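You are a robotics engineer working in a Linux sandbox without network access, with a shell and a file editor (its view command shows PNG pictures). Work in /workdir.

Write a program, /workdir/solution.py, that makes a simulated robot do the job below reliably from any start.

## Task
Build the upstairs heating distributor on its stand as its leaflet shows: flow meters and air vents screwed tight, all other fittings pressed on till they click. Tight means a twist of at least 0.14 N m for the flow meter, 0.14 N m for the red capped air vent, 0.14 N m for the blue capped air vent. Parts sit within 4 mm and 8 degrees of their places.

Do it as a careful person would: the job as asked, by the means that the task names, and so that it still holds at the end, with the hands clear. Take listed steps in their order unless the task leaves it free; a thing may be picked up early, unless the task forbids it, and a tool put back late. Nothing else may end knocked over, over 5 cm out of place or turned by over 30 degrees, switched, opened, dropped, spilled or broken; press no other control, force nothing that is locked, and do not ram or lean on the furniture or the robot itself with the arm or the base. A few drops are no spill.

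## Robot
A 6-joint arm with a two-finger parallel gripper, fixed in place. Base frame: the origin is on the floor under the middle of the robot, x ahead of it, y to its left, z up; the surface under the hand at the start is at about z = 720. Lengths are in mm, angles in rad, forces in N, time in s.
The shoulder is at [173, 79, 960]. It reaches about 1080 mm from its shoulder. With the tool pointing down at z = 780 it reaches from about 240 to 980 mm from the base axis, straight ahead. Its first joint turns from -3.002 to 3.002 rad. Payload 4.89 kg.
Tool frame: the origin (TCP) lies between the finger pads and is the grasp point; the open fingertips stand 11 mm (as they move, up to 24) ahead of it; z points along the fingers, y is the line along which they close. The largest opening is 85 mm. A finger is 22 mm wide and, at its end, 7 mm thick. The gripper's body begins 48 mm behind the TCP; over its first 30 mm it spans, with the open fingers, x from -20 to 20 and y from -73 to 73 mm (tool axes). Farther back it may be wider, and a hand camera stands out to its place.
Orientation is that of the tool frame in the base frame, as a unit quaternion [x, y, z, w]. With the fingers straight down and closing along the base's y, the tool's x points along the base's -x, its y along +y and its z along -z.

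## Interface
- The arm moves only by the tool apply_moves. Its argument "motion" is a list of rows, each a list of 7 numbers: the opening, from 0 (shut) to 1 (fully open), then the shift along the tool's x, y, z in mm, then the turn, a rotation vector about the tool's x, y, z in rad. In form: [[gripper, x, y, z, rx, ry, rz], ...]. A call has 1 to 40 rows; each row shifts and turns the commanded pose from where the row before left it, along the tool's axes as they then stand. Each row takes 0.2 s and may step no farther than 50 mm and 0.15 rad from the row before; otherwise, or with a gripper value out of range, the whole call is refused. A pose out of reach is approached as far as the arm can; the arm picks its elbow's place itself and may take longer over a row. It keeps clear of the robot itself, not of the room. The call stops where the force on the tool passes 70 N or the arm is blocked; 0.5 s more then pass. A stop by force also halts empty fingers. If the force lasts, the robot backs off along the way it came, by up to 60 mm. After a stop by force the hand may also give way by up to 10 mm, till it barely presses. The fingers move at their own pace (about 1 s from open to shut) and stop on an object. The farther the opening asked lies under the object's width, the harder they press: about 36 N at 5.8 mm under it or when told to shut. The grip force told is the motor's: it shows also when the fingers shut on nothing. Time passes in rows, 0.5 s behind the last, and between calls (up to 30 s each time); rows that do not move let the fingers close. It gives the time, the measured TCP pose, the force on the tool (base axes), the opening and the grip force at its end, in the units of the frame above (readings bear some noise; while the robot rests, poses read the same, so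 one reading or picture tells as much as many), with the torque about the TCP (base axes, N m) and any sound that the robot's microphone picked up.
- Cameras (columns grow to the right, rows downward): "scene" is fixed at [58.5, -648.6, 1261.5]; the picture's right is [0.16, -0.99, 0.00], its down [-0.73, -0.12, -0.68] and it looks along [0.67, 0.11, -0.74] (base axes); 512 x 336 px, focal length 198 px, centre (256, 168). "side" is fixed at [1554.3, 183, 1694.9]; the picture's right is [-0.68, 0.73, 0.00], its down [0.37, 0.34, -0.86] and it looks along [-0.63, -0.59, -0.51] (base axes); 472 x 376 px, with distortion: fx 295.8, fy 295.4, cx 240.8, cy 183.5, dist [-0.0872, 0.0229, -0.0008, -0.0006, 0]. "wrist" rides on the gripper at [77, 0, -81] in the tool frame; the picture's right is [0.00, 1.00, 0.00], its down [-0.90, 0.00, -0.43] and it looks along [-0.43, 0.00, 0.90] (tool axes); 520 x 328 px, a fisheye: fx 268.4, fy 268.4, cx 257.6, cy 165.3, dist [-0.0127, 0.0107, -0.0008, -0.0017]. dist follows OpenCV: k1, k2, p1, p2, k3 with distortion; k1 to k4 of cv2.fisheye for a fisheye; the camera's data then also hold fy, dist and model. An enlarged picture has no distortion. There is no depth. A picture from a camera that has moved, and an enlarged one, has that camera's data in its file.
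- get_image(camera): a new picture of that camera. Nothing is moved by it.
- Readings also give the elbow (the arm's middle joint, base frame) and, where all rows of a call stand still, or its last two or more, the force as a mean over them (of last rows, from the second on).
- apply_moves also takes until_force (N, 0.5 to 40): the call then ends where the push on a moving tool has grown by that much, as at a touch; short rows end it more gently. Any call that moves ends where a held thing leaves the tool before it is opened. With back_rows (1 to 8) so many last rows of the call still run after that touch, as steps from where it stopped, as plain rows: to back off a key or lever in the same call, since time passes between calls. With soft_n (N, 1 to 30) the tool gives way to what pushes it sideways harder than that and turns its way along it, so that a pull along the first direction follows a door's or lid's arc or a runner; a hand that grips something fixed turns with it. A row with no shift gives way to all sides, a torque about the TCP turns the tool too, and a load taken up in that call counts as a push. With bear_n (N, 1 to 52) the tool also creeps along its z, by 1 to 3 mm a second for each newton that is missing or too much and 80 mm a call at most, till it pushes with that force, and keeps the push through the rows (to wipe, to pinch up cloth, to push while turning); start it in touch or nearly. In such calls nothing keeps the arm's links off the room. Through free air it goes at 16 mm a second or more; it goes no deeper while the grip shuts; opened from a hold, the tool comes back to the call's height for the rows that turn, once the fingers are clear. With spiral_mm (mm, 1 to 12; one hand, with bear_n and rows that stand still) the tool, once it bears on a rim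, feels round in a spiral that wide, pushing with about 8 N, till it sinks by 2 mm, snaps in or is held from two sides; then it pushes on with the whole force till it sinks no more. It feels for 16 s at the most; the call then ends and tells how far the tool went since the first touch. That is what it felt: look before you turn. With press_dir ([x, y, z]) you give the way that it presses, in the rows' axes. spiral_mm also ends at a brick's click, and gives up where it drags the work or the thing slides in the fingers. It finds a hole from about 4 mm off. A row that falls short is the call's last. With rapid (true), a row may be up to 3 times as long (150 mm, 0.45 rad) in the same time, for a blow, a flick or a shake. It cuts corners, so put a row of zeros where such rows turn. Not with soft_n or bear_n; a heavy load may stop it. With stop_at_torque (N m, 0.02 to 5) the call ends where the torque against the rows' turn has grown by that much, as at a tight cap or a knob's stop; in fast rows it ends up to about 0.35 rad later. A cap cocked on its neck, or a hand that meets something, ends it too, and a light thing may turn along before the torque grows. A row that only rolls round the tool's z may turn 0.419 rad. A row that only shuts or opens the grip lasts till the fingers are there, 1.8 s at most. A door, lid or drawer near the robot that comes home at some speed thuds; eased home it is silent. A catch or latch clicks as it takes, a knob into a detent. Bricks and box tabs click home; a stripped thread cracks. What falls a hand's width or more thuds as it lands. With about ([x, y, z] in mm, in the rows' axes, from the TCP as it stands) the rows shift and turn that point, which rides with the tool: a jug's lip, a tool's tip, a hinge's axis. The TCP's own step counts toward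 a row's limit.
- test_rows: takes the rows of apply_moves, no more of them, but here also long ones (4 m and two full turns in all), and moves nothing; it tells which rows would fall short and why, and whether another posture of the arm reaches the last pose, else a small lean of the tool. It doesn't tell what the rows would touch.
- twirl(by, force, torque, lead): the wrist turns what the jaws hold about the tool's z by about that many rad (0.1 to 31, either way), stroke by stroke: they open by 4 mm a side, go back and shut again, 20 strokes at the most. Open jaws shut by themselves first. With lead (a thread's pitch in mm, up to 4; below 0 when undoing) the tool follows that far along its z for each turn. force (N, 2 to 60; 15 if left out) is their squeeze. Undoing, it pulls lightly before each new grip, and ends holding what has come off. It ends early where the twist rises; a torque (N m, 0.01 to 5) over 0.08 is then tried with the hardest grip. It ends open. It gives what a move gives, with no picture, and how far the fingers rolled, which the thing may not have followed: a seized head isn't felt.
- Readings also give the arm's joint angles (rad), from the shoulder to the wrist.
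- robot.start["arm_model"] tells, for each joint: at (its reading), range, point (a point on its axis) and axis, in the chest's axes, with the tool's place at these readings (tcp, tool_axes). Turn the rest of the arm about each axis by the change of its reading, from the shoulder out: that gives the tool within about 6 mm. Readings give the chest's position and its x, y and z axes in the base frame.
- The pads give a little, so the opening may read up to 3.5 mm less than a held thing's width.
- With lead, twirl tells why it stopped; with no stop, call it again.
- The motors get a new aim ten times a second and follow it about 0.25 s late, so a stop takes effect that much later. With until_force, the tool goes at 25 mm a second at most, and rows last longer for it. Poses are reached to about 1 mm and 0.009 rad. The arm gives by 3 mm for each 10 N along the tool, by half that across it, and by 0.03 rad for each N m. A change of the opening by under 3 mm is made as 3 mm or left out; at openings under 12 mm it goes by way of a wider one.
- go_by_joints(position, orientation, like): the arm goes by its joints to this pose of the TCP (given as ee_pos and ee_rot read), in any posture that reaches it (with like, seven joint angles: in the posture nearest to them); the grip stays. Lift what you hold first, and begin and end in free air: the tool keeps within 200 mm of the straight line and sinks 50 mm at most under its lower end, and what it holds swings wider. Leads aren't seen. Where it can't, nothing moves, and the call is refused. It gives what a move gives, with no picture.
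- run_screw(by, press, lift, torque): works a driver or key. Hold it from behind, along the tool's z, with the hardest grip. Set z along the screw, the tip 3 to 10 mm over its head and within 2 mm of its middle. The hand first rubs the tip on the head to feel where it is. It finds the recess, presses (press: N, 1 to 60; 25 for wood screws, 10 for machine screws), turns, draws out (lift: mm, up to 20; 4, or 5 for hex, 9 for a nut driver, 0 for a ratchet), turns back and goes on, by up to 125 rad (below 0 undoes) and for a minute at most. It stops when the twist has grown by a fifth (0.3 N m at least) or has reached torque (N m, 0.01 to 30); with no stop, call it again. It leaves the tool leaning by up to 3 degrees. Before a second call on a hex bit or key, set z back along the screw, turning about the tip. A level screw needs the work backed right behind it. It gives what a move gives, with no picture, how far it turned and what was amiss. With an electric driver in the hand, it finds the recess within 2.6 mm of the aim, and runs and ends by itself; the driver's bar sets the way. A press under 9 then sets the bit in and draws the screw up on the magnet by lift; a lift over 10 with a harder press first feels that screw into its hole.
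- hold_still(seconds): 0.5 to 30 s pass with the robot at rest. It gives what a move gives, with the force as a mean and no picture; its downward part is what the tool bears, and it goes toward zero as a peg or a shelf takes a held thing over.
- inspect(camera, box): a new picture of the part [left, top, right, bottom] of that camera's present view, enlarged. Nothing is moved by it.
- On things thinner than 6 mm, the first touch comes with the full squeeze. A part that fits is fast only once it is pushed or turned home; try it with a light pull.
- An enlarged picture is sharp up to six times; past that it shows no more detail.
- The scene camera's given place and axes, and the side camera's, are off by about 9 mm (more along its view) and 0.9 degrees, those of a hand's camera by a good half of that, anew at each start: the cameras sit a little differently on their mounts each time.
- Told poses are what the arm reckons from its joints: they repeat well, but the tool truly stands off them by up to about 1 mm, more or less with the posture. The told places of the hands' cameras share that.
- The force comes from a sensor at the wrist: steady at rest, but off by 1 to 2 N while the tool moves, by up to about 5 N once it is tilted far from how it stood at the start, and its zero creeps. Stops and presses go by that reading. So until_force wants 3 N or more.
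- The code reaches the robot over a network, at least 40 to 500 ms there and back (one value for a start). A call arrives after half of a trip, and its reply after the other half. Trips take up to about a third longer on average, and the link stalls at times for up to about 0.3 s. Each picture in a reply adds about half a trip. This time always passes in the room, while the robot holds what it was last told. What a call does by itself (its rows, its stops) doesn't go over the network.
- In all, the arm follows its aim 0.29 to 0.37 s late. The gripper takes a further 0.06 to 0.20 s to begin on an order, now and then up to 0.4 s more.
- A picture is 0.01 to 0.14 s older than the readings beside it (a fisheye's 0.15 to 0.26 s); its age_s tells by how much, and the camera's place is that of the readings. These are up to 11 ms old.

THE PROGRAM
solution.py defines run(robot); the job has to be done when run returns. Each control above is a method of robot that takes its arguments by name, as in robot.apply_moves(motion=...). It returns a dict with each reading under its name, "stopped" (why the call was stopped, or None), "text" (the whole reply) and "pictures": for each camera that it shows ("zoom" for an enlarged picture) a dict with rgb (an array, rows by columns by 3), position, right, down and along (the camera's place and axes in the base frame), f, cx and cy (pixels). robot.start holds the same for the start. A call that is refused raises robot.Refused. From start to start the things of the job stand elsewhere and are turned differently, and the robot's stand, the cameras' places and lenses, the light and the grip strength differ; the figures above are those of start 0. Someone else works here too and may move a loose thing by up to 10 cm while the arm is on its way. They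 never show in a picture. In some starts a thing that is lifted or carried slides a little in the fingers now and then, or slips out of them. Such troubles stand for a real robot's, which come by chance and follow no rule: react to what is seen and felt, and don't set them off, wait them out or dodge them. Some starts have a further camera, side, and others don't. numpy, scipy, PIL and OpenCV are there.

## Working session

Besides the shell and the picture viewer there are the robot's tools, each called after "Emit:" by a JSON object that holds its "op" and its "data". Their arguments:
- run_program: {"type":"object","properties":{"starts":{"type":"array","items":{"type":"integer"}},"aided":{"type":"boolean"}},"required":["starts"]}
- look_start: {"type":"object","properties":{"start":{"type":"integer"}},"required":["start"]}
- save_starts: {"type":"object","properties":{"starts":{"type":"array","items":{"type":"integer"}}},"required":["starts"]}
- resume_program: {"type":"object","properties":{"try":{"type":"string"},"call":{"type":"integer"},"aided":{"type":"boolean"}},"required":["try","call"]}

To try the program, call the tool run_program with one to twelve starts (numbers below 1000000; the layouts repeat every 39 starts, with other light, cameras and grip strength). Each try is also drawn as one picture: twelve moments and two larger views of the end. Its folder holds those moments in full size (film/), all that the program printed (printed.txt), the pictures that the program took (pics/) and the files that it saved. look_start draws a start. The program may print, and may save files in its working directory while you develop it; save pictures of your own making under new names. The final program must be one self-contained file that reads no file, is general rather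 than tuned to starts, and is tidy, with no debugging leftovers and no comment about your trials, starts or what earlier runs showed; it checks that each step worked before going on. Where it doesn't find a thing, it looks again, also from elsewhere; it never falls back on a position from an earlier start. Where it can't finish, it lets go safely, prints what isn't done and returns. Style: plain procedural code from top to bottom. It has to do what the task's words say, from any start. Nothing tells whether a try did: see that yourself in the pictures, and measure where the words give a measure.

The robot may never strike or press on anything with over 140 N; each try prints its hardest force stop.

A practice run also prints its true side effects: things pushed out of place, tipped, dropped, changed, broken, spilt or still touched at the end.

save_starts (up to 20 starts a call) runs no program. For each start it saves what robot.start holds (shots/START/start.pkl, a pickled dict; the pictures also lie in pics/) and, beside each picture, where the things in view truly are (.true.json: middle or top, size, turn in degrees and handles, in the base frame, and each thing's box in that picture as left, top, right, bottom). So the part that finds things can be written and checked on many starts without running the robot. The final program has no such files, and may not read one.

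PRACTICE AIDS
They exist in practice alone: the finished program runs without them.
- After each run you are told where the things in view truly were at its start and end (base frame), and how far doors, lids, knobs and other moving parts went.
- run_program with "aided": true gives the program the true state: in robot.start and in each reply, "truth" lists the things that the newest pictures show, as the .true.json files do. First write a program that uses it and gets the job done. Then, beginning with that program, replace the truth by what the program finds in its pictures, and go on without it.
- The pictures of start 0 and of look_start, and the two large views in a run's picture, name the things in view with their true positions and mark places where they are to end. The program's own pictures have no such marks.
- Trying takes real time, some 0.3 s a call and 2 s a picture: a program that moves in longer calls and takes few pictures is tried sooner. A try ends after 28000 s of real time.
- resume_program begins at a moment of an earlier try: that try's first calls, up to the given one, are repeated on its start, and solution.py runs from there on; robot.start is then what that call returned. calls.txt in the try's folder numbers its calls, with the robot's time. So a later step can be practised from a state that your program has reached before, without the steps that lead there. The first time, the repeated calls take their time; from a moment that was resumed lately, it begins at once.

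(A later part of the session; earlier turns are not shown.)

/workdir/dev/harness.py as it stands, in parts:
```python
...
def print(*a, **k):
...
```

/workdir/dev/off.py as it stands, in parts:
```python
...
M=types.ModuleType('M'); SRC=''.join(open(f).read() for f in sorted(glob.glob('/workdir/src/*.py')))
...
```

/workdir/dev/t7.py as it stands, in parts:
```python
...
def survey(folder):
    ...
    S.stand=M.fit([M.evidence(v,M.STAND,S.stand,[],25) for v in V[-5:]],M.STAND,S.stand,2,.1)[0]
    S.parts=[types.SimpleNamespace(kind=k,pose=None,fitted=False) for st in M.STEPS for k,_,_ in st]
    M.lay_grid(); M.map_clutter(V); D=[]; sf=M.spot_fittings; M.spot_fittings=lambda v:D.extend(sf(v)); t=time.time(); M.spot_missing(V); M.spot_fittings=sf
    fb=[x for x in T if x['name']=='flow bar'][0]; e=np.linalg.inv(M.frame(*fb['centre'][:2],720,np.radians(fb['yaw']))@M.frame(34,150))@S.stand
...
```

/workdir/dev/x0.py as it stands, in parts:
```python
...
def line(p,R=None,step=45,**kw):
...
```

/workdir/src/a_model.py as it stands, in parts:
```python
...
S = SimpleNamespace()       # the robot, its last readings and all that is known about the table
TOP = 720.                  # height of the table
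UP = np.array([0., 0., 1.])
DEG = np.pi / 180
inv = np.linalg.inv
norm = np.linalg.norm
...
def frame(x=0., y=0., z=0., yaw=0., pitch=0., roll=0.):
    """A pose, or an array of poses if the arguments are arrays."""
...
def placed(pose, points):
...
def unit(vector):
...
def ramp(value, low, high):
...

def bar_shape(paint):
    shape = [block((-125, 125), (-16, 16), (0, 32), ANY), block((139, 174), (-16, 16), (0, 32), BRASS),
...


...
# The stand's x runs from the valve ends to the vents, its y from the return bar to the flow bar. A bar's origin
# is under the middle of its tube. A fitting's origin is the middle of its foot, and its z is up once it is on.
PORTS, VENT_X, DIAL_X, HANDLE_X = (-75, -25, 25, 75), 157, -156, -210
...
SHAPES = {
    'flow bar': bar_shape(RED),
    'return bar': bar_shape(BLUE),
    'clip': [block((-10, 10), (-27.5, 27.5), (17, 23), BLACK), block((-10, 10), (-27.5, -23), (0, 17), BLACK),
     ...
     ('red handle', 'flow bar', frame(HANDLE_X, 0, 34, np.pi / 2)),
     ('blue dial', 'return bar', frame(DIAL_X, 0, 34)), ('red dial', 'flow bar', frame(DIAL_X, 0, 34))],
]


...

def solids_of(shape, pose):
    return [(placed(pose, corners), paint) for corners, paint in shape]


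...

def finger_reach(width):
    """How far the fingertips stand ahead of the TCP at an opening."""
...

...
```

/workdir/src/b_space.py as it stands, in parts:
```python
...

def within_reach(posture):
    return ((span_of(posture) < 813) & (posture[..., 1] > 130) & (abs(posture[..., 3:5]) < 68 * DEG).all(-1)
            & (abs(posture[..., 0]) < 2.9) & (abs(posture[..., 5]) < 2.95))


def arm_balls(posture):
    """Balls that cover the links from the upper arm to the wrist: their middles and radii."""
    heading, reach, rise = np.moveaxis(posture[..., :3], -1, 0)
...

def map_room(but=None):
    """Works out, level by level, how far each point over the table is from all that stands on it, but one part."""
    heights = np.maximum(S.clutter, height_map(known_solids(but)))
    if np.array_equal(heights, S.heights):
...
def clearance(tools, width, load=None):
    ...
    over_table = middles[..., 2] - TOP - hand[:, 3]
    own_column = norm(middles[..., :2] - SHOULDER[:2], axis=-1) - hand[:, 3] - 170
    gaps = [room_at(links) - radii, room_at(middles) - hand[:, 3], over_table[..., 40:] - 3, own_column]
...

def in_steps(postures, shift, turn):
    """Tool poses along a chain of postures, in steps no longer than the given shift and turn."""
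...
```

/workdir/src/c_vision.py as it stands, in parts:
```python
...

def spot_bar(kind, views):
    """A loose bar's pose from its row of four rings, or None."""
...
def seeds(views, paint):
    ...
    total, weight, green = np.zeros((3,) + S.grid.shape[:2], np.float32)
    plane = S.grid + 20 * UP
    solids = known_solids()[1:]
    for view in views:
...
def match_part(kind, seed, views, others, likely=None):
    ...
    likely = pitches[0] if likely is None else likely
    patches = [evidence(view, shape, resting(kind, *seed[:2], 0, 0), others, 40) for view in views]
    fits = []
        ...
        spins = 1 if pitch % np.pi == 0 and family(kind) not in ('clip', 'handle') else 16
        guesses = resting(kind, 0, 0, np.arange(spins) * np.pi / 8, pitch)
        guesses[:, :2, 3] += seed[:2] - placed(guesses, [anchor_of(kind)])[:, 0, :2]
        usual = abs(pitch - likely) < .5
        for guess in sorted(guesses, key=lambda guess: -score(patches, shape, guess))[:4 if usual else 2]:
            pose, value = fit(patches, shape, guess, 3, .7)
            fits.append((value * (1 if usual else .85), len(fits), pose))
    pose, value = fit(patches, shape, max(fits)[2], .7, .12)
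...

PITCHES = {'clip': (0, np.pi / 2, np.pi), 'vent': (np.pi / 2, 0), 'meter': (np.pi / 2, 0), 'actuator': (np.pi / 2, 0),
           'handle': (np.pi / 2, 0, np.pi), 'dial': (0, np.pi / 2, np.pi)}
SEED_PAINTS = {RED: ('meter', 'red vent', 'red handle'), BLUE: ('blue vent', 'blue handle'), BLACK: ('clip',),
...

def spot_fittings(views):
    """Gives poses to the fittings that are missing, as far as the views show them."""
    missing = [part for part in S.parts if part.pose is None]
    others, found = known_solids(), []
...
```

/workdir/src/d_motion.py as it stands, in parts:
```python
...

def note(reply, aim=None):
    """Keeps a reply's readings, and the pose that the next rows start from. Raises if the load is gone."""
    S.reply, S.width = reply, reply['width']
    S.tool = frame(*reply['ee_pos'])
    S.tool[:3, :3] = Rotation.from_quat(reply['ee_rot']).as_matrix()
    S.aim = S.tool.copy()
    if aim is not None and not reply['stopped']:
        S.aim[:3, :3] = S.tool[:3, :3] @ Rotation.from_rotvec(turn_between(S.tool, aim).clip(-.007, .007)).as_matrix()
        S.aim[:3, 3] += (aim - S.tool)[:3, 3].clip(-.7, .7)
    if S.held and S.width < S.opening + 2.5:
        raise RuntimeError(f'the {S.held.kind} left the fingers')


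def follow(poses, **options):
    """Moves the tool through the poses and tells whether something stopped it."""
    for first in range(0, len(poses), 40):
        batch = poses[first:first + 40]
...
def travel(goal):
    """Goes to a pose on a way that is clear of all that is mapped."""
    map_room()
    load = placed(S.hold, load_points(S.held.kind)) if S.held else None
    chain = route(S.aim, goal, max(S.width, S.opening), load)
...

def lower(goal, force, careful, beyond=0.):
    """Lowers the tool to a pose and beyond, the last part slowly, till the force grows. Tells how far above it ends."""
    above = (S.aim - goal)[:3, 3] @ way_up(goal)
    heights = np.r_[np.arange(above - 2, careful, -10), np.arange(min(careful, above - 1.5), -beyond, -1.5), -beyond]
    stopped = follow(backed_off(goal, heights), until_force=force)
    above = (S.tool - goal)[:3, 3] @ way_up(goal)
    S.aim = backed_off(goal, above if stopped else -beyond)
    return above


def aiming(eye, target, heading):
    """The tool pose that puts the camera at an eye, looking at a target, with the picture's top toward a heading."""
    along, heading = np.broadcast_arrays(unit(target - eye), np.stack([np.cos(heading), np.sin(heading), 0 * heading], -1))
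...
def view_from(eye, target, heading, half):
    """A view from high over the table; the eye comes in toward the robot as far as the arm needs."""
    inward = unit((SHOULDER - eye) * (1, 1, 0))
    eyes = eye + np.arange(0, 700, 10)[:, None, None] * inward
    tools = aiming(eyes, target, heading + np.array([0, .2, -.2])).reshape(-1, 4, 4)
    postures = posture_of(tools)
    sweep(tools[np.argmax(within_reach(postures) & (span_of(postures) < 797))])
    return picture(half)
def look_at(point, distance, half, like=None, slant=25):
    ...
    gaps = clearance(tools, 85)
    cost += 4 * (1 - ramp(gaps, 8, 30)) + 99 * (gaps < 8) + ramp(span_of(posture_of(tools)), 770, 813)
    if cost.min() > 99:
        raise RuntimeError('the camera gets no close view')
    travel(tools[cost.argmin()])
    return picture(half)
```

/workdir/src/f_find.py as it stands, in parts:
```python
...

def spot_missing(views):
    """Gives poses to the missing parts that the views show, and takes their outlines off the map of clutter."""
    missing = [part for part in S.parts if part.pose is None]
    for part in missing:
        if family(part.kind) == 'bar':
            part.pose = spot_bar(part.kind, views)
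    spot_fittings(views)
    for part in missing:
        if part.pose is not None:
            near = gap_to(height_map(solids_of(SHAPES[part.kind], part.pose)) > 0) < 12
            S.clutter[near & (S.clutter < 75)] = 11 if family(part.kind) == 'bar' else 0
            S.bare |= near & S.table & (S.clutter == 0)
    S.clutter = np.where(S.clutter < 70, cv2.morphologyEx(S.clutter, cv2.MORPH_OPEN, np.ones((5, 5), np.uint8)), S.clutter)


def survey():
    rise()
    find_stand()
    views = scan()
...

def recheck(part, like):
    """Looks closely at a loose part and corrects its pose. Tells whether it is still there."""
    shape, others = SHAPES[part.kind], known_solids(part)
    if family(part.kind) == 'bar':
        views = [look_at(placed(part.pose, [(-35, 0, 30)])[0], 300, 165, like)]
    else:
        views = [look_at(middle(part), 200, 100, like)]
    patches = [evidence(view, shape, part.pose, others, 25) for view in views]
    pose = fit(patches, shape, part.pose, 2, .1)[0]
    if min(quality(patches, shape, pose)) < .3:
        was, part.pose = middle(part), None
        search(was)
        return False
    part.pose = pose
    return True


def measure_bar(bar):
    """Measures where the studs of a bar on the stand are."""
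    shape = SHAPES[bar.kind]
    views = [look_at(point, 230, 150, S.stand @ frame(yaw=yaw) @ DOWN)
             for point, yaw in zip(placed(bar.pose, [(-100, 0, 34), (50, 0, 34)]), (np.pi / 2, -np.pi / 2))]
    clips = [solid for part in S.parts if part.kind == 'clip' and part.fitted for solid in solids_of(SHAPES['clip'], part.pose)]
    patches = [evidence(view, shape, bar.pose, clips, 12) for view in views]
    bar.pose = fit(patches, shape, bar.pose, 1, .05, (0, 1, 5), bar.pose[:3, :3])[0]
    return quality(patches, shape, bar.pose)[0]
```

View /workdir/view/a.png

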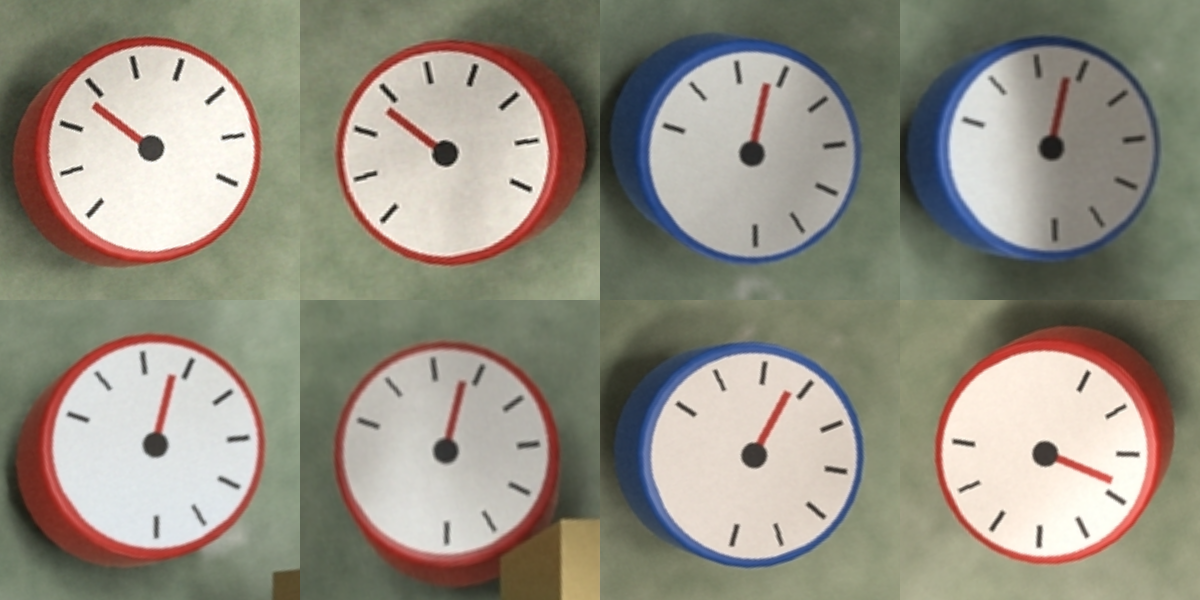

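View /workdir/view/b.png

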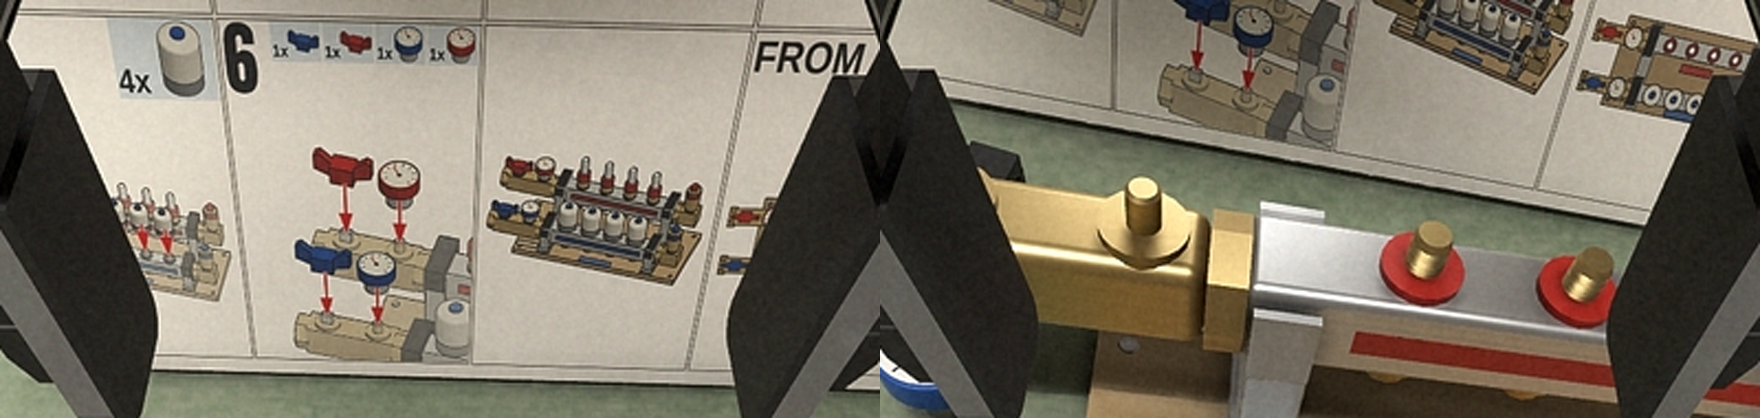

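```bash
cd /workdir && cat > /tmp/ed.py <<'E'
def sub(f,a,b):
    f='/workdir/src/'+f; s=open(f).read(); assert a in s,(f,a); open(f,'w').write(s.replace(a,b,1))
def swap(f,name,new):
    "replaces a top-level function"
    import re
    f='/workdir/src/'+f; s=open(f).read(); m=re.search(r'^def '+name+r'\(.*?(?=^\S|\Z)',s,re.S|re.M); m2=re.search(r'^def '+name+r'\([^\n]*\n(?:(?:[ ][^\n]*)?\n)*',s,re.M)
    assert m2,name; old=m2[0]; tail=old[len(old.rstrip('\n')):]; open(f,'w').write(s.replace(old,(new.strip('\n')+tail) if new else '',1))
E
cp /tmp/ed.py dev/ed.py; python - <<'E'
import sys; sys.path.insert(0,'dev')
from ed import *
# ---- model
swap('a_model.py','bar_shape','''
def bar_shape(paint, stud):
    """A bar. Its first eight solids are the rings and studs of its ports."""
    shape = [drum(13, (32, 34), paint, x) for x in PORTS] + [drum(stud, (34, 46), BRASS, x) for x in PORTS]
    shape += [block((-125, 125), (-16, 16), (0, 32), ANY), block((139, 174), (-16, 16), (0, 32), BRASS),
              block((-242, -139), (-16, 16), (0, 32), BRASS)]
    shape += [block((126 * side, 139 * side), (-18, 18), (-3, 36), BRASS) for side in (-1, 1)]
    return shape + [drum(6, (32, 46), BRASS, x) for x in (VENT_X, DIAL_X, HANDLE_X)]
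''')
sub('a_model.py',"bar_shape(RED)","bar_shape(RED, 6.2)"); sub('a_model.py',"bar_shape(BLUE)","bar_shape(BLUE, 7.5)")
sub('a_model.py',"""     ('blue dial', 'return bar', frame(DIAL_X, 0, 34)), ('red dial', 'flow bar', frame(DIAL_X, 0, 34))],
]
""","""     ('blue dial', 'return bar', frame(DIAL_X, 0, 34, 131 * DEG)),
     ('red dial', 'flow bar', frame(DIAL_X, 0, 34, 131 * DEG))],
]
SEATS = [seat for step in STEPS for seat in step]
""")
sub('a_model.py',"and its z is up once it is on.","and its z is up once it is on;\n# a dial's x runs along its needle.")
sub('a_model.py',"def solids_of(shape, pose):",'''def level_under(points):
    """The height of the table, or of the stand's board, under each point."""
    return TOP + 12 * (abs(placed(inv(S.stand), points)[..., :2]) < (180, 80)).all(-1)


def loose_parts():
    return [part for part in S.parts if not part.fitted and part.pose is not None]


def seat_pose(seat):
    """Where a seat is, by the measured pose of its bar once that lies on the stand."""
    _, carrier, pose = seat
    for bar, (_, _, on_stand) in zip(S.parts, STEPS[0]):
        if bar.kind == carrier:
            return (bar.pose if bar.fitted else S.stand @ on_stand) @ pose
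    return S.stand @ pose


def solids_of(shape, pose):''')
sub('a_model.py',"def finger_reach(width):",'''def planned_solids(seats):
    return [solid for seat in seats for solid in solids_of(SHAPES[seat[0]], seat_pose(seat))]


def finger_reach(width):''')
# ---- space
swap('b_space.py','within_reach','''
def within_reach(posture):
    """Whether the arm can take a posture without meeting its own column, which is wider low down."""
    clear = posture[..., 1] > np.interp(posture[..., 2], (-120, 0, 150, 250), (400, 250, 250, 150))
    return (clear & (span_of(posture) < 813) & (abs(posture[..., 3:5]) < 68 * DEG).all(-1)
            & (abs(posture[..., 0]) < 2.9) & (abs(posture[..., 5]) < 2.95))
''')
sub('b_space.py',"def map_room(but=None):","def map_room(but=None, planned=()):")
sub('b_space.py',"height_map(known_solids(but)))","height_map([*known_solids(but), *planned]))")
sub('b_space.py',"- hand[:, 3] - 170","- hand[:, 3] - 230")
sub('b_space.py',"def in_steps(",'''def shunned(tools):
    """For each pose, how many setbacks there were at about that place with the tool turned about like that."""
    return sum((norm((tools - pose)[:, :2, 3], axis=1) < 30) & (norm((tools - pose)[:, :3, :3], axis=(1, 2)) < .45)
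               for pose in S.setbacks)


def in_steps(''')
# ---- motion
swap('d_motion.py','note','''
def note(reply, aim=None):
    """Keeps a reply's readings, and the pose that the next rows start from. Raises if the load is gone."""
    S.reply, S.width = reply, reply['width']
    S.heard += ' '.join(line for line in reply['text'].splitlines() if line.startswith('heard'))
    S.tool = frame(*reply['ee_pos'])
    S.tool[:3, :3] = Rotation.from_quat(reply['ee_rot']).as_matrix()
    S.aim = S.tool.copy()
    if aim is not None and not reply['stopped']:
        S.aim[:3, :3] = S.tool[:3, :3] @ Rotation.from_rotvec(turn_between(S.tool, aim).clip(-.007, .007)).as_matrix()
        S.aim[:3, 3] += (aim - S.tool)[:3, 3].clip(-.7, .7)
    if S.held and (S.width < S.opening + 2.5 or 'left the tool' in (reply['stopped'] or '')):
        part, S.held = S.held, None
        part.pose, part.last_seen = None, S.tool[:3, 3]
        raise RuntimeError(f'the {part.kind} left the fingers')
''')
sub('d_motion.py',"""    map_room()
    load = placed(""","""    S.heading_for = goal
    map_room()
    load = placed(""")
swap('d_motion.py','lower','''
def lower(goal, force, careful, beyond=0.):
    """Lowers the tool to a pose and beyond, the last part slowly, till the force grows. Tells how far above it ends."""
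    above = (S.aim - goal)[:3, 3] @ way_up(goal)
    heights = np.r_[np.arange(above - 5, careful, -8), np.arange(min(careful, above - 1.5), -beyond, -1.5), -beyond]
    stopped = follow(backed_off(goal, heights), until_force=force)
    if 'out of reach' in S.reply['text']:
        raise RuntimeError('the arm fell short')
    above = (S.tool - goal)[:3, 3] @ way_up(goal)
    S.aim = backed_off(goal, above if stopped else -beyond)
    return above
''')
sub('d_motion.py',"""the eye comes in toward the robot as far as the arm needs.\"\"\"
    inward = unit((SHOULDER - eye) * (1, 1, 0))
    eyes = eye + np.arange(0, 700, 10)[:, None, None] * inward
""","""the eye moves toward the robot or away from it as far as the arm needs.\"\"\"
    inward = unit((SHOULDER - eye) * (1, 1, 0))
    eyes = eye + np.array(sorted(range(-200, 700, 10), key=abs))[:, None, None] * inward
""")
sub('d_motion.py',"""ramp(span_of(posture_of(tools)), 770, 813)
    if cost.min() > 99:
        raise RuntimeError('the camera gets no close view')
    travel(tools[cost.argmin()])
    return picture(half)
""","""ramp(span_of(posture_of(tools)), 770, 813)
    cost += 2 * shunned(tools)
    if cost.min() > 99:
        raise RuntimeError('the camera gets no close view')
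    travel(tools[cost.argmin()])
    view = picture(half)
    bare = bare_table(view, S.grid) & S.table & (S.clutter < 70)
    S.clutter[bare], S.bare[bare] = 0, True
    return view
""")
E
cat > src/e_plan.py <<'E'


# ------------------------------------------------------------------------------------------------------ planning

# Where the pads can take each family: the pinch's pose (it closes along its y), its width, the spins about the
# part's axis that it allows, how far the fingertips may go past it, and what it costs. Parts go on by a free one.
ALL_ROUND, BOTH_WAYS = np.arange(24) * 15 * DEG, np.array([0, np.pi])
PINCHES = {
    'bar': [(frame(-35, 0, 16), 32, BOTH_WAYS, (2, 8), 0)],
    'clip': [(frame(z=14), 55, BOTH_WAYS, (2, 6, 10), 0), (frame(z=18, yaw=np.pi / 2), 20, BOTH_WAYS, (3, 7), 3)],
    'vent': [(frame(z=25), 30, ALL_ROUND, (2, 6, 12), 0), (frame(z=25, roll=np.pi / 2), 50, BOTH_WAYS, (2, 7), 3)],
    'meter': [(frame(z=21), 26, ALL_ROUND, (2, 5), 0), (frame(z=29, roll=np.pi / 2), 58, BOTH_WAYS, (2, 7), 3)],
    'actuator': [(frame(z=29), 40, ALL_ROUND, (2, 7, 12), 0), (frame(z=25.75, roll=np.pi / 2), 51.5, BOTH_WAYS, (4, 10), 3)],
    'handle': [(frame(z=15), 54, BOTH_WAYS, (-2, 2, 7), 0), (frame(z=9, yaw=np.pi / 2), 19, BOTH_WAYS, (1, 5), 0),
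               (frame(z=8, roll=np.pi / 2), 16, BOTH_WAYS, (2, 6), 3)],
    'dial': [(frame(z=21), 37.5, ALL_ROUND, (2, 8), 0), (frame(z=14, roll=np.pi / 2), 28, BOTH_WAYS, (2, 8), 3)],
}
SCREWED = ('vent', 'meter')
STANDOFF = 60


def access_cost(tools, width, spare):
    """What it costs to come down to each pose with the fingers open by some spare, and to leave again."""
    gaps = clearance(tools, width)
    for height in (0, 15, 35, STANDOFF):
        alive = gaps > -1
        if alive.any():
            gaps[alive] = np.minimum(gaps[alive], clearance(backed_off(tools[alive], height), width + spare))
    lean = np.arccos(-tools[:, 2, 2].clip(-1, 1)) / (45 * DEG)
    stretch = ramp(span_of(posture_of(tools)), 760, 813)
    cost = 6 * (1 - ramp(gaps, 0, 12)) ** 2 + 25 * (gaps < 1.5) + lean ** 2 + 2 * stretch ** 2 + 3 * shunned(tools)
    return np.where(gaps > -1, cost, np.inf)


def pinches_for(kind, pose):
    """The ways to take a part from above at a pose, whatever lies round it. Their poses are in the part's axes."""
    grasps = []
    for pinch, width, spins, depths, extra in PINCHES[family(kind)]:
        spin, swing, depth = (a.ravel() for a in np.meshgrid(spins, np.arange(-24, 24) * 7.5 * DEG, depths))
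        poses = frame(yaw=spin) @ pinch if family(kind) != 'bar' else pinch @ frame(yaw=spin)
        poses = poses @ frame(pitch=swing) @ DOWN @ frame(z=depth - finger_reach(width))
        tools = pose @ poses
        tilt = abs(tools[:, 2, 1])
        costs = extra + .25 * (max(depths) - depth) + 25 * tilt ** 2
        grasps += [SimpleNamespace(pose=poses[i], width=width, free=not extra, swing=abs(swing[i]), cost=costs[i])
                   for i in np.flatnonzero((tools[:, 2, 2] < -np.cos(65 * DEG)) & (tilt < .55))]
    return grasps


def grasps_of(part):
    """The ways to take a part where it is, the cheapest first; none if it lies under something."""
    points = placed(part.pose, (load_points(part.kind) + MIDDLE[part.kind] / 4) / 1.25)
    if S.heights[cells_of(points)].max() > points[:, 2].max() - TOP + 15:
        return []
    grasps = pinches_for(part.kind, part.pose)
    for width in {grasp.width for grasp in grasps}:
        alike = [grasp for grasp in grasps if grasp.width == width]
        tools = part.pose @ np.array([grasp.pose for grasp in alike])
        for grasp, wide, narrow in zip(alike, access_cost(tools, width, 16), access_cost(tools, width, 9) + 1.5):
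            grasp.cost, grasp.spare = grasp.cost + min(wide, narrow), 16 if wide < narrow else 9
    return sorted((grasp for grasp in grasps if grasp.cost < np.inf), key=lambda grasp: grasp.cost)


def free_spots(part):
    """Places of bare table with room round them, near a part and the stand, and what each costs."""
    site = gap_to(height_map(planned_solids(SEATS)) > 0) < 20
    points, gap = S.grid[::4, ::4], gap_to(~S.bare | site | (S.heights > 0))[::4, ::4]
    reach = norm((points - SHOULDER)[..., :2], axis=-1)
    cost = (norm(points - middle(part), axis=-1) / 250 + norm(points - S.stand[:3, 3], axis=-1) / 400
            + 8 * (1 - ramp(gap, 20, 80)) ** 2 + ((reach - 780).clip(0) / 60) ** 2 + ((480 - reach).clip(0) / 60) ** 2)
    cost[gap < 32] = np.inf
    spots = []
    while len(spots) < 16 and cost.min() < np.inf:
        spot = points.reshape(-1, 3)[cost.argmin()]
        spots.append((*spot[:2], cost.min()))
        cost[norm(points - spot, axis=-1) < 55] = np.inf
    return np.reshape(spots, (-1, 3))


def onward_cost(kind, goals):
    """What it costs at each of several poses, alike but for place and turn, to take a part for its next move."""
    swings = (0, 1) if goals[0, 2, 2] > .9 else (40, 61)
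    grasps = [grasp for grasp in pinches_for(kind, goals[0]) if grasp.free and swings[0] <= grasp.swing / DEG < swings[1]]
    grasps = sorted(grasps, key=lambda grasp: grasp.cost)[:18]
    costs = [access_cost(goals @ grasp.pose, grasp.width, 12) for grasp in grasps[::1 + 2 * (swings[0] == 0)]]
    return np.min(costs + [np.full(len(goals), 40.)], 0)


def cheapest(part, grasps, goals, goal_costs, final):
    """The cheapest move of a part to one of the goals by one of the grasps, or None."""
    best = None
    for grasp in grasps:
        bound = best.cost if best else np.inf
        tools = goals @ grasp.pose
        hopeful = np.flatnonzero((grasp.cost + goal_costs < bound) & (tools[:, 2, 2] < -np.cos(65 * DEG)))
        if len(hopeful):
            rolls = abs(posture_of(tools[hopeful])[:, 5] - posture_of(part.pose @ grasp.pose)[5])
            costs = grasp.cost + goal_costs[hopeful] + access_cost(tools[hopeful], grasp.width, 9) + .15 * rolls
            if costs.min() < bound:
                best = SimpleNamespace(part=part, grasp=grasp, goal=goals[hopeful[costs.argmin()]], cost=costs.min(), final=final)
    return best


def plan(part, seat=None):
    """A part's next move: onto a seat if it stands upright, else to a free spot, nearer to upright if possible."""
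    map_room(part)
    kind, grasps, upright = family(part.kind), grasps_of(part), part.pose[2, 2] > .9
    if seat is not None and (upright or kind == 'bar'):
        spins = {'bar': [0], 'dial': [0], 'clip': BOTH_WAYS, 'handle': BOTH_WAYS}.get(kind, ALL_ROUND)
        most = 1 if kind in SCREWED else 46 if kind == 'bar' else 16
        fitting = [grasp for grasp in grasps if grasp.free and grasp.swing < most * DEG]
        move = cheapest(part, fitting, seat @ frame(yaw=spins), np.zeros(len(spins)), True)
        if move:
            return move
    spots = free_spots(part)
    if kind == 'bar' or not len(spots) or not grasps:
        return None
    x, y, cost = np.repeat(spots, 12, 0).T
    yaw = np.tile(ALL_ROUND[::2], len(spots))
    options = [(resting(part.kind, x, y, yaw, 0), 10)]
    if part.pose[2, 2] < -.7:
        options = [(resting(part.kind, x, y, yaw, pitch), 20) for pitch in (np.pi / 2, -np.pi / 2)]
    if not upright:
        level = placed(part.pose, CORNERS[part.kind])[:, 2].min()
        options.append((frame(x, y, TOP, yaw) @ frame(*-middle(part)[:2], -level) @ part.pose, 28))
    moves = []
    for goals, extra in options:
        if not moves or min(move.cost for move in moves) > extra + cost.min():
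            moves += filter(None, [cheapest(part, grasps, goals, extra + cost + onward_cost(part.kind, goals), False)])
    return min(moves, key=lambda move: move.cost, default=None)


def hemmed_in(part):
    """Whether a loose fitting will be hard to take once all that comes before its turn is on the stand."""
    turn = max(index for index, seat in enumerate(SEATS) if seat[0] == part.kind)
    planned = planned_solids(SEATS[:turn])
    if family(part.kind) == 'bar' or gap_to(height_map(planned) > 0)[cells_of(middle(part))] > 80:
        return False
    map_room(part, planned)
    return not any(grasp.cost < 9 for grasp in grasps_of(part))
E
cat > dev/t6.py <<'E'
# offline planning test on saved survey states: t6.py N...
import sys; sys.path.insert(0,'dev')
from off import *
import zlib
cv2.setNumThreads(1)
def load(s):
    d=pickle.load(open(f'states/{s}.pkl','rb')) if '/' not in s else pickle.loads(zlib.decompress(open(s,'rb').read()))
    S.setbacks=[]; S.heard=''; vars(S).update(d); keep,stand=S.clutter.astype(np.float32),S.stand; S.stand=S.map_pose@M.frame(650,450); M.lay_grid(); S.clutter,S.stand=keep,stand; S.held=None
def sp(c): return M.placed(np.linalg.inv(S.stand),[c])[0,:2].round()
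class Fake:
    t=0
    def apply_moves(s,motion,**kw):
        T=S.aim.copy()
        for r in motion:
            assert np.linalg.norm(r[1:4])<50 and np.linalg.norm(r[4:])<.15,r
            D=np.eye(4); D[:3,3]=r[1:4]; D[:3,:3]=Rot.from_rotvec(r[4:]).as_matrix(); T=T@D
        s.t+=.2*len(motion)+.7
        return dict(ee_pos=T[:3,3],ee_rot=Rot.from_matrix(T[:3,:3]).as_quat(),width=S.opening+(8 if S.held else 0),stopped=None,text='')
def do(m):
    p,g=m.part,m.grasp; txt=f" {p.kind[:5]}{'>' if not m.final else '='}{m.cost:.0f}"+('' if m.final or m.goal[2,2]>.9 else 'L')
    try:
        M.look_at(M.middle(p),300 if 'bar' in p.kind else 200,100,p.pose@g.pose); S.opening=g.width+g.spare
        M.travel(M.backed_off(p.pose@g.pose,M.STANDOFF)); S.held,S.hold=p,np.linalg.inv(g.pose); S.width=g.width; S.opening=g.width-8
        M.travel(M.backed_off(m.goal@g.pose,45 if 'bar' in p.kind else 30))
    except RuntimeError as e: txt+=' !!'+str(e)
    if m.final and M.family(p.kind) in M.SCREWED:
        M.map_room(p); c=M.clearance(m.goal@g.pose@M.frame(yaw=M.ALL_ROUND),g.width+14); c=c[c>-90].min()
        if c<1.5: txt+=f'(twirl {c:.0f})'
    S.held=None; p.pose=m.goal; p.fitted=m.final; S.aim=S.tool=M.backed_off(m.goal@g.pose,M.STANDOFF)
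    return txt
def dry():
    S.robot=Fake(); S.opening=85; M.picture=lambda half: None; M.bare_table=lambda v,g: np.zeros(g.shape[:2],bool); out=''; n=0; t=time.time()
    for step in M.STEPS:
        for p in M.loose_parts():
            if M.hemmed_in(p):
                m=M.plan(p); out+=' RESCUE'+(do(m) if m else f' {p.kind} {sp(M.middle(p))} NO PLAN'); n+=1
        for seat in step:
            kind=seat[0]; txt=''; worst=0
            for k in range(5):
                loose=[p for p in M.loose_parts() if p.kind==kind]; moves=[M.plan(p,M.seat_pose(seat)) for p in loose]
                if not any(moves):
                    p=[p for p in S.parts if p.kind==kind and not p.fitted][0]; worst=99
                    txt+=f' {kind} NO PLAN '+str(None if p.pose is None else (sp(M.middle(p)),np.linalg.norm((M.middle(p)-M.SHOULDER)[:2]).round())); p.pose=M.seat_pose(seat); p.fitted=True; break
                m=min(filter(None,moves),key=lambda m:m.cost); txt+=do(m); n+=1; worst=max(worst,m.cost-(0 if m.final else 10 if m.goal[2,2]>.9 else 28))
                if m.final: break
            if worst>18 or k>2 or '!' in txt or '(' in txt or '-v' in sys.argv: out+=' |'+txt
    print(n,'moves; travel %.0f cpu %.0f'%(S.robot.t,time.time()-t),out,flush=True)
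if __name__=='__main__':
    for s in sys.argv[1:]:
        if s[0]!='-': load(s); print(s,end=': '); dry()
E
python - <<'E'
import sys; sys.path.insert(0,'dev')
from ed import *
# ---- vision
swap('c_vision.py','spot_bar','''
def fit_bar(kind, pose, views, free):
    """A bar's pose by the rings and studs of its ports, and how well they match."""
    ports = SHAPES[kind][:8]
    patches = [evidence(view, ports, pose, [], 16) for view in views]
    pose = fit(patches, ports, pose, 2, .05, free, pose[:3, :3])[0]
    return pose, quality(patches, ports, pose)[0]


def spot_bar(kind, views):
    """A loose bar's pose from its row of four rings, which lie 50 mm apart at their true height, or None."""
    shape, paint = SHAPES[kind], RED if kind == 'flow bar' else BLUE
    guesses = []
    for view, height in product(views, (46, 70, 95, 120)):
        mask = cv2.morphologyEx((sample(view, view.paints[..., paint], S.grid + height * UP) > 40).astype(np.uint8),
                                cv2.MORPH_CLOSE, np.ones((5, 5), np.uint8))
        rings = np.array([centre for centre, _, length, _ in blobs(mask) if 14 < length < 42]).reshape(-1, 2)
        for a, b in combinations(rings, 2):
            if abs(norm(a - b) - 150) < 7 and all(norm(rings - (a + (b - a) * k / 3), axis=1).min() < 8 for k in (1, 2)):
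                guesses += [S.map_pose @ frame(*(a + b) / 2, height - 34, np.arctan2(*way[::-1])) for way in (a - b, b - a)]
    views = best_views(views, np.median([pose[:3, 3] for pose in guesses], 0) + 34 * UP, 4) if guesses else []
    if not views:
        return None
    patches = [evidence(view, shape, frame(*guesses[0][:3, 3]), [], 260) for view in views]
    guesses = sorted(guesses, key=lambda guess: -score(patches, shape, guess))[:4]
    pose = max((fit(patches, shape, guess, 4, 1, (0, 1, 2, 4, 5), guess[:3, :3]) for guess in guesses), key=lambda found: found[1])[0]
    pose, match = fit_bar(kind, pose, views, range(6))
    return pose if match > .3 else None
''')
sub('c_vision.py',"""    plane = S.grid + 20 * UP
    solids = known_solids()[1:]""","""    plane = np.dstack([S.grid[..., :2], level_under(S.grid) + 20])
    solids = known_solids()[1:]""")
sub('c_vision.py',"""    patches = [evidence(view, shape, resting(kind, *seed[:2], 0, 0), others, 40) for view in views]""",
"""    level = level_under([seed])[0]
    patches = [evidence(view, shape, resting(kind, *seed[:2], 0, 0, level), others, 40) for view in views]""")
sub('c_vision.py',"np.arange(spins) * np.pi / 8, pitch)","np.arange(spins) * np.pi / 8, pitch, level)")
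sub('c_vision.py',"""

def spot_fittings(views):""",'''

def along_needle(pose, views):
    """An upright dial's pose, turned so that its x runs along its red needle."""
    turns, radii = np.meshgrid(np.arange(360) * DEG, np.arange(4, 12))
    face = placed(pose, np.dstack([radii * np.cos(turns), radii * np.sin(turns), np.full(radii.shape, 28)]))
    red = sum(sample(view, (view.rgb[..., 0] + 9.) / (view.rgb[..., 1] + 9.), face) for view in views).sum(0)
    return pose @ frame(yaw=np.convolve(np.tile(red, 3), np.hanning(15), 'same')[360:720].argmax() * DEG)


def spot_fittings(views):''')
sub('c_vision.py',"'meter': (np.pi / 2, 0),","'meter': (np.pi / 2, 0, 102 * DEG),")
sub('c_vision.py',"'dial': (0, np.pi / 2, np.pi)}","'dial': (0, np.pi / 2, np.pi, 64 * DEG)}")
sub('c_vision.py',"usual = abs(pitch - likely) < .5","usual = abs(pitch - likely) < .1")
sub('c_vision.py',"(1 if usual else .85)","(1 if usual else .9)")
# ---- finding
swap('f_find.py','spot_missing','''
def spot_missing(views):
    """Gives poses to the missing parts that the views show, and takes their outlines off the map of clutter."""
    missing = [part for part in S.parts if part.pose is None]
    for part in missing:
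        if family(part.kind) == 'bar':
            part.pose = spot_bar(part.kind, views)
    spot_fittings(views)
    for part in missing:
        if part.pose is not None:
            near = (gap_to(height_map(solids_of(SHAPES[part.kind], part.pose)) > 0) < 12) & (S.clutter < 75)
            if family(part.kind) == 'bar':
                S.clutter[near] = S.clutter[near].clip(0, 25)
                near = (abs(placed(inv(part.pose), S.grid)[..., :2] - (-35, 0)) < (45, 40)).all(-1) & (S.clutter < 75)
            S.clutter[near] = 0
            S.bare |= near & S.table
    S.clutter = np.where(S.clutter < 70, cv2.morphologyEx(S.clutter, cv2.MORPH_OPEN, np.ones((5, 5), np.uint8)), S.clutter)
''')
swap('f_find.py','search','''
def search(part):
    """Looks for a missing part: round the place where it was last seen, from several sides, then all over the table."""
    if part.last_seen is not None:
        ground, views = np.r_[part.last_seen[:2], TOP + 20], []
        for distance, slant, turn in ((380, 0, 0), (330, 25, 90), (300, 25, 90), (260, 38, 90)):
            views.append(look_at(ground, distance, 165, S.aim @ frame(yaw=turn * DEG), slant))
            if len(views) > 1:
                spot_missing(views)
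            if part.pose is not None:
                return
    spot_missing(scan())
''')
swap('f_find.py','recheck','''
def recheck(part, like):
    """Looks closely at a loose part and corrects its pose. Gives the view, or None if the part isn't there."""
    part.last_seen = middle(part)
    if family(part.kind) == 'bar':
        view = look_at(placed(part.pose, [(0, 0, 34)])[0], 240, 165, like)
        pose, match = fit_bar(part.kind, part.pose, [view], (0, 1, 5))
    else:
        view = look_at(middle(part), 200, 120, like)
        found = match_part(part.kind, placed(part.pose, [anchor_of(part.kind)])[0], [view], known_solids(part),
                           np.arccos(part.pose[2, 2].clip(-1, 1)))
        pose, match = found.pose, min(found.quality)
    part.pose = pose if match > .3 else None
    return view if match > .3 else None


def confirm(part, views):
    """Refines a part's pose with a last view from over it. Raises if that doesn't show it."""
    shape = SHAPES[part.kind]
    if family(part.kind) == 'bar':
        pose = fit_bar(part.kind, part.pose, views, (0, 1, 2, 4, 5))[0]
        match = fit_bar(part.kind, pose, views[-1:], ())[1]
    else:
        patches = [evidence(view, shape, part.pose, known_solids(part), 15) for view in views]
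        pose = fit(patches, shape, part.pose, .7, .1)[0]
        match = quality(patches[-1:], shape, pose)[0]
    if match < .15:
        raise RuntimeError(f'the {part.kind} is no longer where it was')
    part.pose = along_needle(pose, views) if family(part.kind) == 'dial' and pose[2, 2] > .9 else pose
''')
swap('f_find.py','measure_bar','''
def measure_bar(bar, seat):
    """Measures the pose of a bar on the stand, and tells whether it lies right down in its cradles."""
    point = placed(seat, [(0, 0, 34)])[0]
    views = [look_at(point, 220, 150, S.stand @ frame(yaw=yaw) @ DOWN) for yaw in (np.pi / 2, -np.pi / 2)]
    bar.pose, match = fit_bar(bar.kind, seat, views, (0, 1, 2, 4, 5))
    off = inv(seat) @ bar.pose
    if match < .3:
        bar.pose, bar.last_seen = None, point
    elif (abs(off[:3, 3]) < 4.5).all() and abs(off[2, 0]) < 2 * DEG:
        bar.pose = fit_bar(bar.kind, seat, views, (0, 1, 5))[0]
        return True
    return False
''')
E
cat > src/g_work.py <<'E'


# ------------------------------------------------------------------------------------------------------ handling

THREAD_PITCH, THREAD_TURN, TIGHT = 2, 18.5, .2      # mm, rad from the first bite to the stop, N m


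def take(move, view):
    """Comes down over a part, shuts the fingers on it and lifts it."""
    part, grasp = move.part, move.grasp
    S.opening = grasp.width + grasp.spare
    travel(backed_off(part.pose @ grasp.pose, STANDOFF))
    confirm(part, [view, picture(165 if family(part.kind) == 'bar' else 130)])
    goal = part.pose @ grasp.pose
    move_freely(np.array([backed_off(goal, STANDOFF - 10)]))
    if lower(goal, 7, 3) > 2.5:
        raise RuntimeError(f'a finger met something beside the {part.kind}')
    grip(grasp.width - 8)
    if not grasp.width - 4.5 < S.width < grasp.width + 2.5:
        grip(max(S.width + 8, grasp.width + grasp.spare))
        raise RuntimeError(f'the fingers did not shut on the {part.kind} as they should')
    missed = (inv(S.tool) @ goal)[:3, 3]
    S.held, S.hold = part, frame(missed[0], 0, missed[2]) @ inv(grasp.pose)
    back_off(STANDOFF)


def let_go(pose):
    """Opens the fingers and leaves the load at a pose."""
    S.held.pose, S.held = pose, None
    grip(S.width + 10)


def bring(goal):
    """Carries the load over a pose and tells where the tool has to go to put it there."""
    travel(backed_off(goal @ inv(S.hold), 45 if family(S.held.kind) == 'bar' else 30))
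    S.heard = ''
    return goal @ inv(S.hold)


def set_down(pose):
    """Puts the load down on the table."""
    lower(bring(pose), 4, 6, 5)
    let_go(pose)
    back_off(STANDOFF)


def lay_in(bar, seat):
    """Lowers a bar into its cradles. Where a collar catches on a cradle, it tries again a little farther along."""
    goal = bring(seat)
    for along in (0, 1.6, -1.6, 3.2, -3.2, 0):
        shifted = frame(*along * seat[:3, 0]) @ goal
        if S.reply['stopped']:
            back_off(15)
            move_freely(backed_off(shifted, [(S.aim - goal)[:3, 3] @ way_up(goal)]))
        if lower(shifted, 10, 10, 12) < 3.5:
            break
    let_go(seat)
    back_off(STANDOFF)
    bar.fitted = measure_bar(bar, seat)
    if not bar.fitted:
        raise RuntimeError(f'the {bar.kind} does not lie right in its cradles')


def feel_in(force):
    """Lets the load feel round on its stud till it sinks, then pushes it on. Tells whether it sank."""
    follow(np.array([S.aim] * 3), bear_n=force, spiral_mm=5, press_dir=(-UP @ S.aim[:3, :3]).tolist())
    return 'sank' in (S.reply['stopped'] or '')


def clicked():
    return max(S.heard.rfind('snap'), S.heard.rfind('click')) > S.heard.rfind('pop')


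def press_on(part, seat):
    """Presses the load onto its seat till it clicks."""
    goal = bring(seat)
    if part.kind != 'clip':
        lower(goal, 4, 15, 3)
        if not feel_in(20) and not clicked():
            raise RuntimeError(f'the {part.kind} did not find its stud')
        goal[:2, 3] = backed_off(S.tool, (goal - S.tool)[2, 3] / way_up(goal)[2])[:2, 3]
    for force in (22, 32):
        if not clicked():
            if S.reply['stopped']:
                back_off(3)
            lower(goal, force, 6, force / 3 + 4)
    if not clicked():
        raise RuntimeError(f'the {part.kind} did not click')
    part.fitted = True
    let_go(seat)
    back_off(STANDOFF)


def screw_on(part, seat):
    """Sets the load on its thread and turns it till it is tight."""
    goal = bring(seat)
    if lower(goal, 4, 15) > 9 and not feel_in(10):
        raise RuntimeError(f'the {part.kind} did not find its thread')
    S.held, part.pose, part.last_seen, rolled = None, None, seat[:3, 3], 0
    for by in (3, 31, 31, 31):
        note(S.robot.twirl(by=by, force=15, torque=TIGHT, lead=THREAD_PITCH))
        S.opening, rolled = S.width, rolled + S.reply['fingers rolled']
        if 'torque asked for' in (S.reply['stopped'] or ''):
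            part.pose, part.fitted = seat, True
            back_off(STANDOFF)
            return
        height = goal[2, 3] + max(THREAD_TURN - rolled, 0) * THREAD_PITCH / (2 * np.pi)
        S.opening = max(S.width, PINCHES[family(part.kind)][0][1] + 9)
        move_freely(np.array([S.aim, backed_off(S.aim, height - S.aim[2, 3])]))
    raise RuntimeError(f'the {part.kind} did not get tight')


def carry_out(move, view):
    kind = family(move.part.kind)
    take(move, view)
    if not move.final:
        set_down(move.goal)
    else:
        (lay_in if kind == 'bar' else screw_on if kind in SCREWED else press_on)(move.part, move.goal)


def move_part(part, seat, move):
    """Looks at a part, plans its move anew from what is seen, and makes it. Tells whether there was a way."""
    view = recheck(part, part.pose @ move.grasp.pose if move else None)
    move = view and plan(part, seat)
    if move:
        carry_out(move, view)
    return bool(move) or not view


def recover():
    """Gets the hand clear after a setback, and puts what it holds back where it was taken."""
    back_off(STANDOFF)
    if S.held:
        set_down(S.held.pose)


def advance(kind, seat):
    """Does the next thing that it takes to get a part of a kind onto a seat."""
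    lost = [part for part in S.parts if part.pose is None and (part.kind == kind or part.last_seen is not None)]
    loose = [part for part in loose_parts() if part.kind == kind]
    if lost and (lost[0].last_seen is not None or not loose):
        search(lost[0])
        lost[0].last_seen = lost[0].last_seen if lost[0].kind == kind and not loose else None
        return
    options = [(part, plan(part, seat)) for part in loose]
    part, move = min(options, key=lambda option: option[1].cost if option[1] else np.inf)
    if not move_part(part, seat, move):
        for other in sorted(loose_parts(), key=lambda other: norm(middle(other) - middle(part)))[1:4]:
            move = norm(middle(other) - middle(part)) < 130 and plan(other)
            if move and move_part(other, None, move):
                break


def persist(action, done, attempts):
    """Repeats an action till it is done, recovering from each setback. Tells whether it got done."""
    for _ in range(attempts):
        try:
            if S.upset:
                recover()
                S.upset = False
            if done():
                return True
            action()
        except (RuntimeError, S.robot.Refused) as setback:
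            print(f'Setback: {setback}.')
            S.upset = True
            S.setbacks.append(S.heading_for)
    return done()


def clear_site():
    """Moves the loose fittings away that the distributor would hem in."""
    for part in loose_parts():
        persist(lambda: move_part(part, None, plan(part)), lambda: part.pose is None or not hemmed_in(part), 3)


def fill_seat(seat):
    kind, count = seat[0], sum(part.fitted for part in S.parts)
    return persist(lambda: advance(kind, seat_pose(seat)), lambda: sum(part.fitted for part in S.parts) > count, 14)


def assemble():
    for index, seat in enumerate(SEATS):
        if index < sum(part.fitted for part in S.parts):
            continue
        if any(seat is step[0] for step in STEPS):
            clear_site()
        if not fill_seat(seat):
            raise RuntimeError(f'a {seat[0]} could not be put on')


def run(robot):
    S.robot, S.held, S.opening, S.heard, S.upset, S.setbacks = robot, None, 85, '', False, []
    S.tint, S.mount_fix = None, np.eye(4)
    S.parts = [SimpleNamespace(kind=kind, pose=None, last_seen=None, fitted=False) for kind, _, _ in SEATS]
    note(robot.start)
    S.heading_for = S.tool
    try:
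        survey()
        assemble()
    except RuntimeError as trouble:
        print(f'Not done: {trouble}.')
E
sed -i 's/S.parts=\[types.SimpleNamespace(kind=k,pose=None,fitted=False)/S.parts=[types.SimpleNamespace(kind=k,pose=None,last_seen=None,fitted=False)/' dev/t7.py
export OMP_NUM_THREADS=1; (python dev/t7.py runs/017_start{0,2,3} runs/014_start{1,5,8} > /tmp/o1 2>&1 &  python dev/t7.py runs/017_start{4,6,9} runs/014_start{10,11} > /tmp/o2 2>&1; wait); cat /tmp/o1 /tmp/o2 | cut -c1-230
```

```text
runs/017_start0 True calib 0.36 stand [-1.75 -0.33] -0.03 base [   9. -717.] t 27 16
   return bar   at [ -34. -215.] err [-0.2  2.4  4.8] yaw 0 tilt 7/0 
   unused actuator [-505. -182.] 1228 [0.94 0.65]
   median err [1.64 0.38] [('bh', [-287.0, 89.0], 0, np.float64(1.95)), ('rh', [-325.0, -123.0], 0, np.float64(1.87)), ('bd', [-337.0, 28.0], 1, np.float64(1.69)), ('rd', [-384.0, -241.0], 1, np.float64(1.72))]
runs/017_start2 True calib 0.35 stand [-0.52  0.6 ] -0.06 base [-108.  648.] t 30 16
   return bar   at [ -33. -215.] err [ 1.5 -1.8  5.5] yaw -0 tilt 7/0 
   median err [0.85 0.61] [('bh', [-426.0, 155.0], 0, np.float64(1.93)), ('rh', [-396.0, -72.0], 0, np.float64(1.9)), ('bd', [-233.0, 45.0], 1, np.float64(1.85)), ('rd', [-299.0, -97.0], 1, np.float64(1.74))]
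runs/017_start3 True calib 0.32 stand [-0.96  0.2 ] 0.02 base [-57. 647.] t 28 18
   flow bar     at [ -35. -152.] err [-0.3 -2.4  4.2] yaw -0 tilt 6/0 
   return bar   at [ -35. -214.] err [-1.  -1.7  4.9] yaw -0 tilt 3/0 
   clip         at [ -69. -199.] err [225.2 172.2   0.5] yaw -39 tilt 0/0 (440, array([0.4 , 0.89]))
   unused clip [-441.  217.] 1364 [0.48 0.98]
   median err [1.61 0.88] [('bh', [-314.0, 10.0], 0, np.float64(1.92)), ('rh', [-353.0, 117.0], 0, np.float64(1.89)), ('bd', [-371.0, -26.0], 1, np.float64(1.65)), ('rd', [-387.0, -100.0], 1, np.float64(1.72))]
runs/014_start1 True calib 0.27 stand [-0.17  0.76] -0.03 base [-108.  648.] t 32 16
   return bar   at [ -34. -216.] err [ 2.2 -2.4  3.6] yaw -0 tilt 10/0 
   median err [0.91 1.09] [('bh', [-402.0, 3.0], 0, np.float64(1.92)), ('rh', [-446.0, 207.0], 0, np.float64(1.87)), ('bd', [-296.0, 16.0], 1, np.float64(1.68)), ('rd', [-346.0, -204.0], 1, np.float64(1.7))]
runs/014_start5 True calib 0.31 stand [0.52 1.08] -0.17 base [-260.  596.] t 24 16
   return bar   at [ -34. -214.] err [-0.1 -0.6  4.5] yaw -0 tilt 3/0 
   median err [1.11 0.81] [('bh', [-473.0, 45.0], 0, np.float64(1.92)), ('rh', [-383.0, -78.0], 0, np.float64(1.87)), ('bd', [-381.0, 65.0], 1, np.float64(1.78)), ('rd', [-284.0, 94.0], 1, np.float64(1.72))]
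runs/014_start8 True calib 0.29 stand [ 0.54 -0.42] 0.05 base [-108.  598.] t 27 16
   return bar   at [ -35. -214.] err [ 0.5 -0.4  5.2] yaw -0 tilt 2/0 
   unused actuator [-261.  344.] 3041 [0.91 0.62]
   median err [1.24 0.62] [('bh', [-356.0, 199.0], 0, np.float64(1.92)), ('rh', [-242.0, 92.0], 1, np.float64(1.78)), ('bd', [-324.0, 116.0], 1, np.float64(1.64)), ('rd', [-381.0, -120.0], 1, np.float64(1.62))]
runs/017_start4 True calib 0.36 stand [ 0.26 -0.49] 0.06 base [-251. -599.] t 27 16
   return bar   at [ -34. -215.] err [-2.1 -0.2  4.1] yaw 0 tilt 5/0 
   actuator     at [142. 123.] err [-0.2 -0.7  0. ] yaw 90 tilt 90/91 (2301, array([0.74, 1.  ]))
   unused red handle [ 450. -207.] 894 [0.5  0.96]
   unused red handle [ 450. -139.] 844 [0.49 0.97]
   median err [1.07 0.95] [('bh', [-422.0, -157.0], 0, np.float64(1.94)), ('rh', [-266.0, 22.0], 0, np.float64(1.91)), ('bd', [-300.0, -235.0], 1, np.float64(1.68)), ('rd', [-266.0, -74.0], 1, np.float64(1.67))]
runs/017_start6 True calib 0.29 stand [-0.64  0.14] -0.03 base [-58. 647.] t 29 16
   median err [0.86 0.54] [('bh', [-360.0, -6.0], 0, np.float64(1.92)), ('rh', [-289.0, 155.0], 0, np.float64(1.88)), ('bd', [-208.0, -83.0], 1, np.float64(1.71)), ('rd', [-108.0, 126.0], 1, np.float64(1.83))]
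runs/017_start9 True calib 0.35 stand [0.38 0.98] -0.07 base [-59. 647.] t 31 16
   flow bar     at [ -34. -152.] err [ 0.8 -0.6  4.4] yaw -0 tilt 7/0 
   median err [1.51 0.88] [('bh', [-402.0, 86.0], 0, np.float64(1.92)), ('rh', [-260.0, -46.0], 0, np.float64(1.93)), ('bd', [-288.0, -223.0], 1, np.float64(1.62)), ('rd', [-284.0, 99.0], 1, np.float64(1.61))]
runs/014_start10 True calib 0.37 stand [-0.76  2.11] 0.12 base [-156.  596.] t 29 16
   meter        at [ 416. -215.] err [-2.2  1.7  0. ] yaw 82 tilt 90/91 (1378, array([0.76, 0.82]))
   median err [2.04 0.56] [('bh', [-418.0, -41.0], 0, np.float64(1.92)), ('rh', [-409.0, 75.0], 0, np.float64(1.9)), ('bd', [-296.0, -101.0], 1, np.float64(1.71)), ('rd', [-335.0, -207.0], 1, np.float64(1.73))]
runs/014_start11 True calib 0.31 stand [0.72 0.64] -0.03 base [-159.  547.] t 32 16
   flow bar     at [ -34. -151.] err [0.7 0.1 4.7] yaw -0 tilt 3/0 
   return bar   at [ -34. -214.] err [ 0.4 -0.6  4.5] yaw -0 tilt 3/0 
   unused actuator [-179.  322.] 3286 [0.84 0.64]
   median err [0.75 0.95] [('bh', [-298.0, -188.0], 0, np.float64(1.73)), ('rh', [-143.0, -104.0], 0, np.float64(1.89)), ('bd', [-379.0, 18.0], 1, np.float64(1.61)), ('rd', [-415.0, -235.0], 1, np.float64(1.66))]
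```

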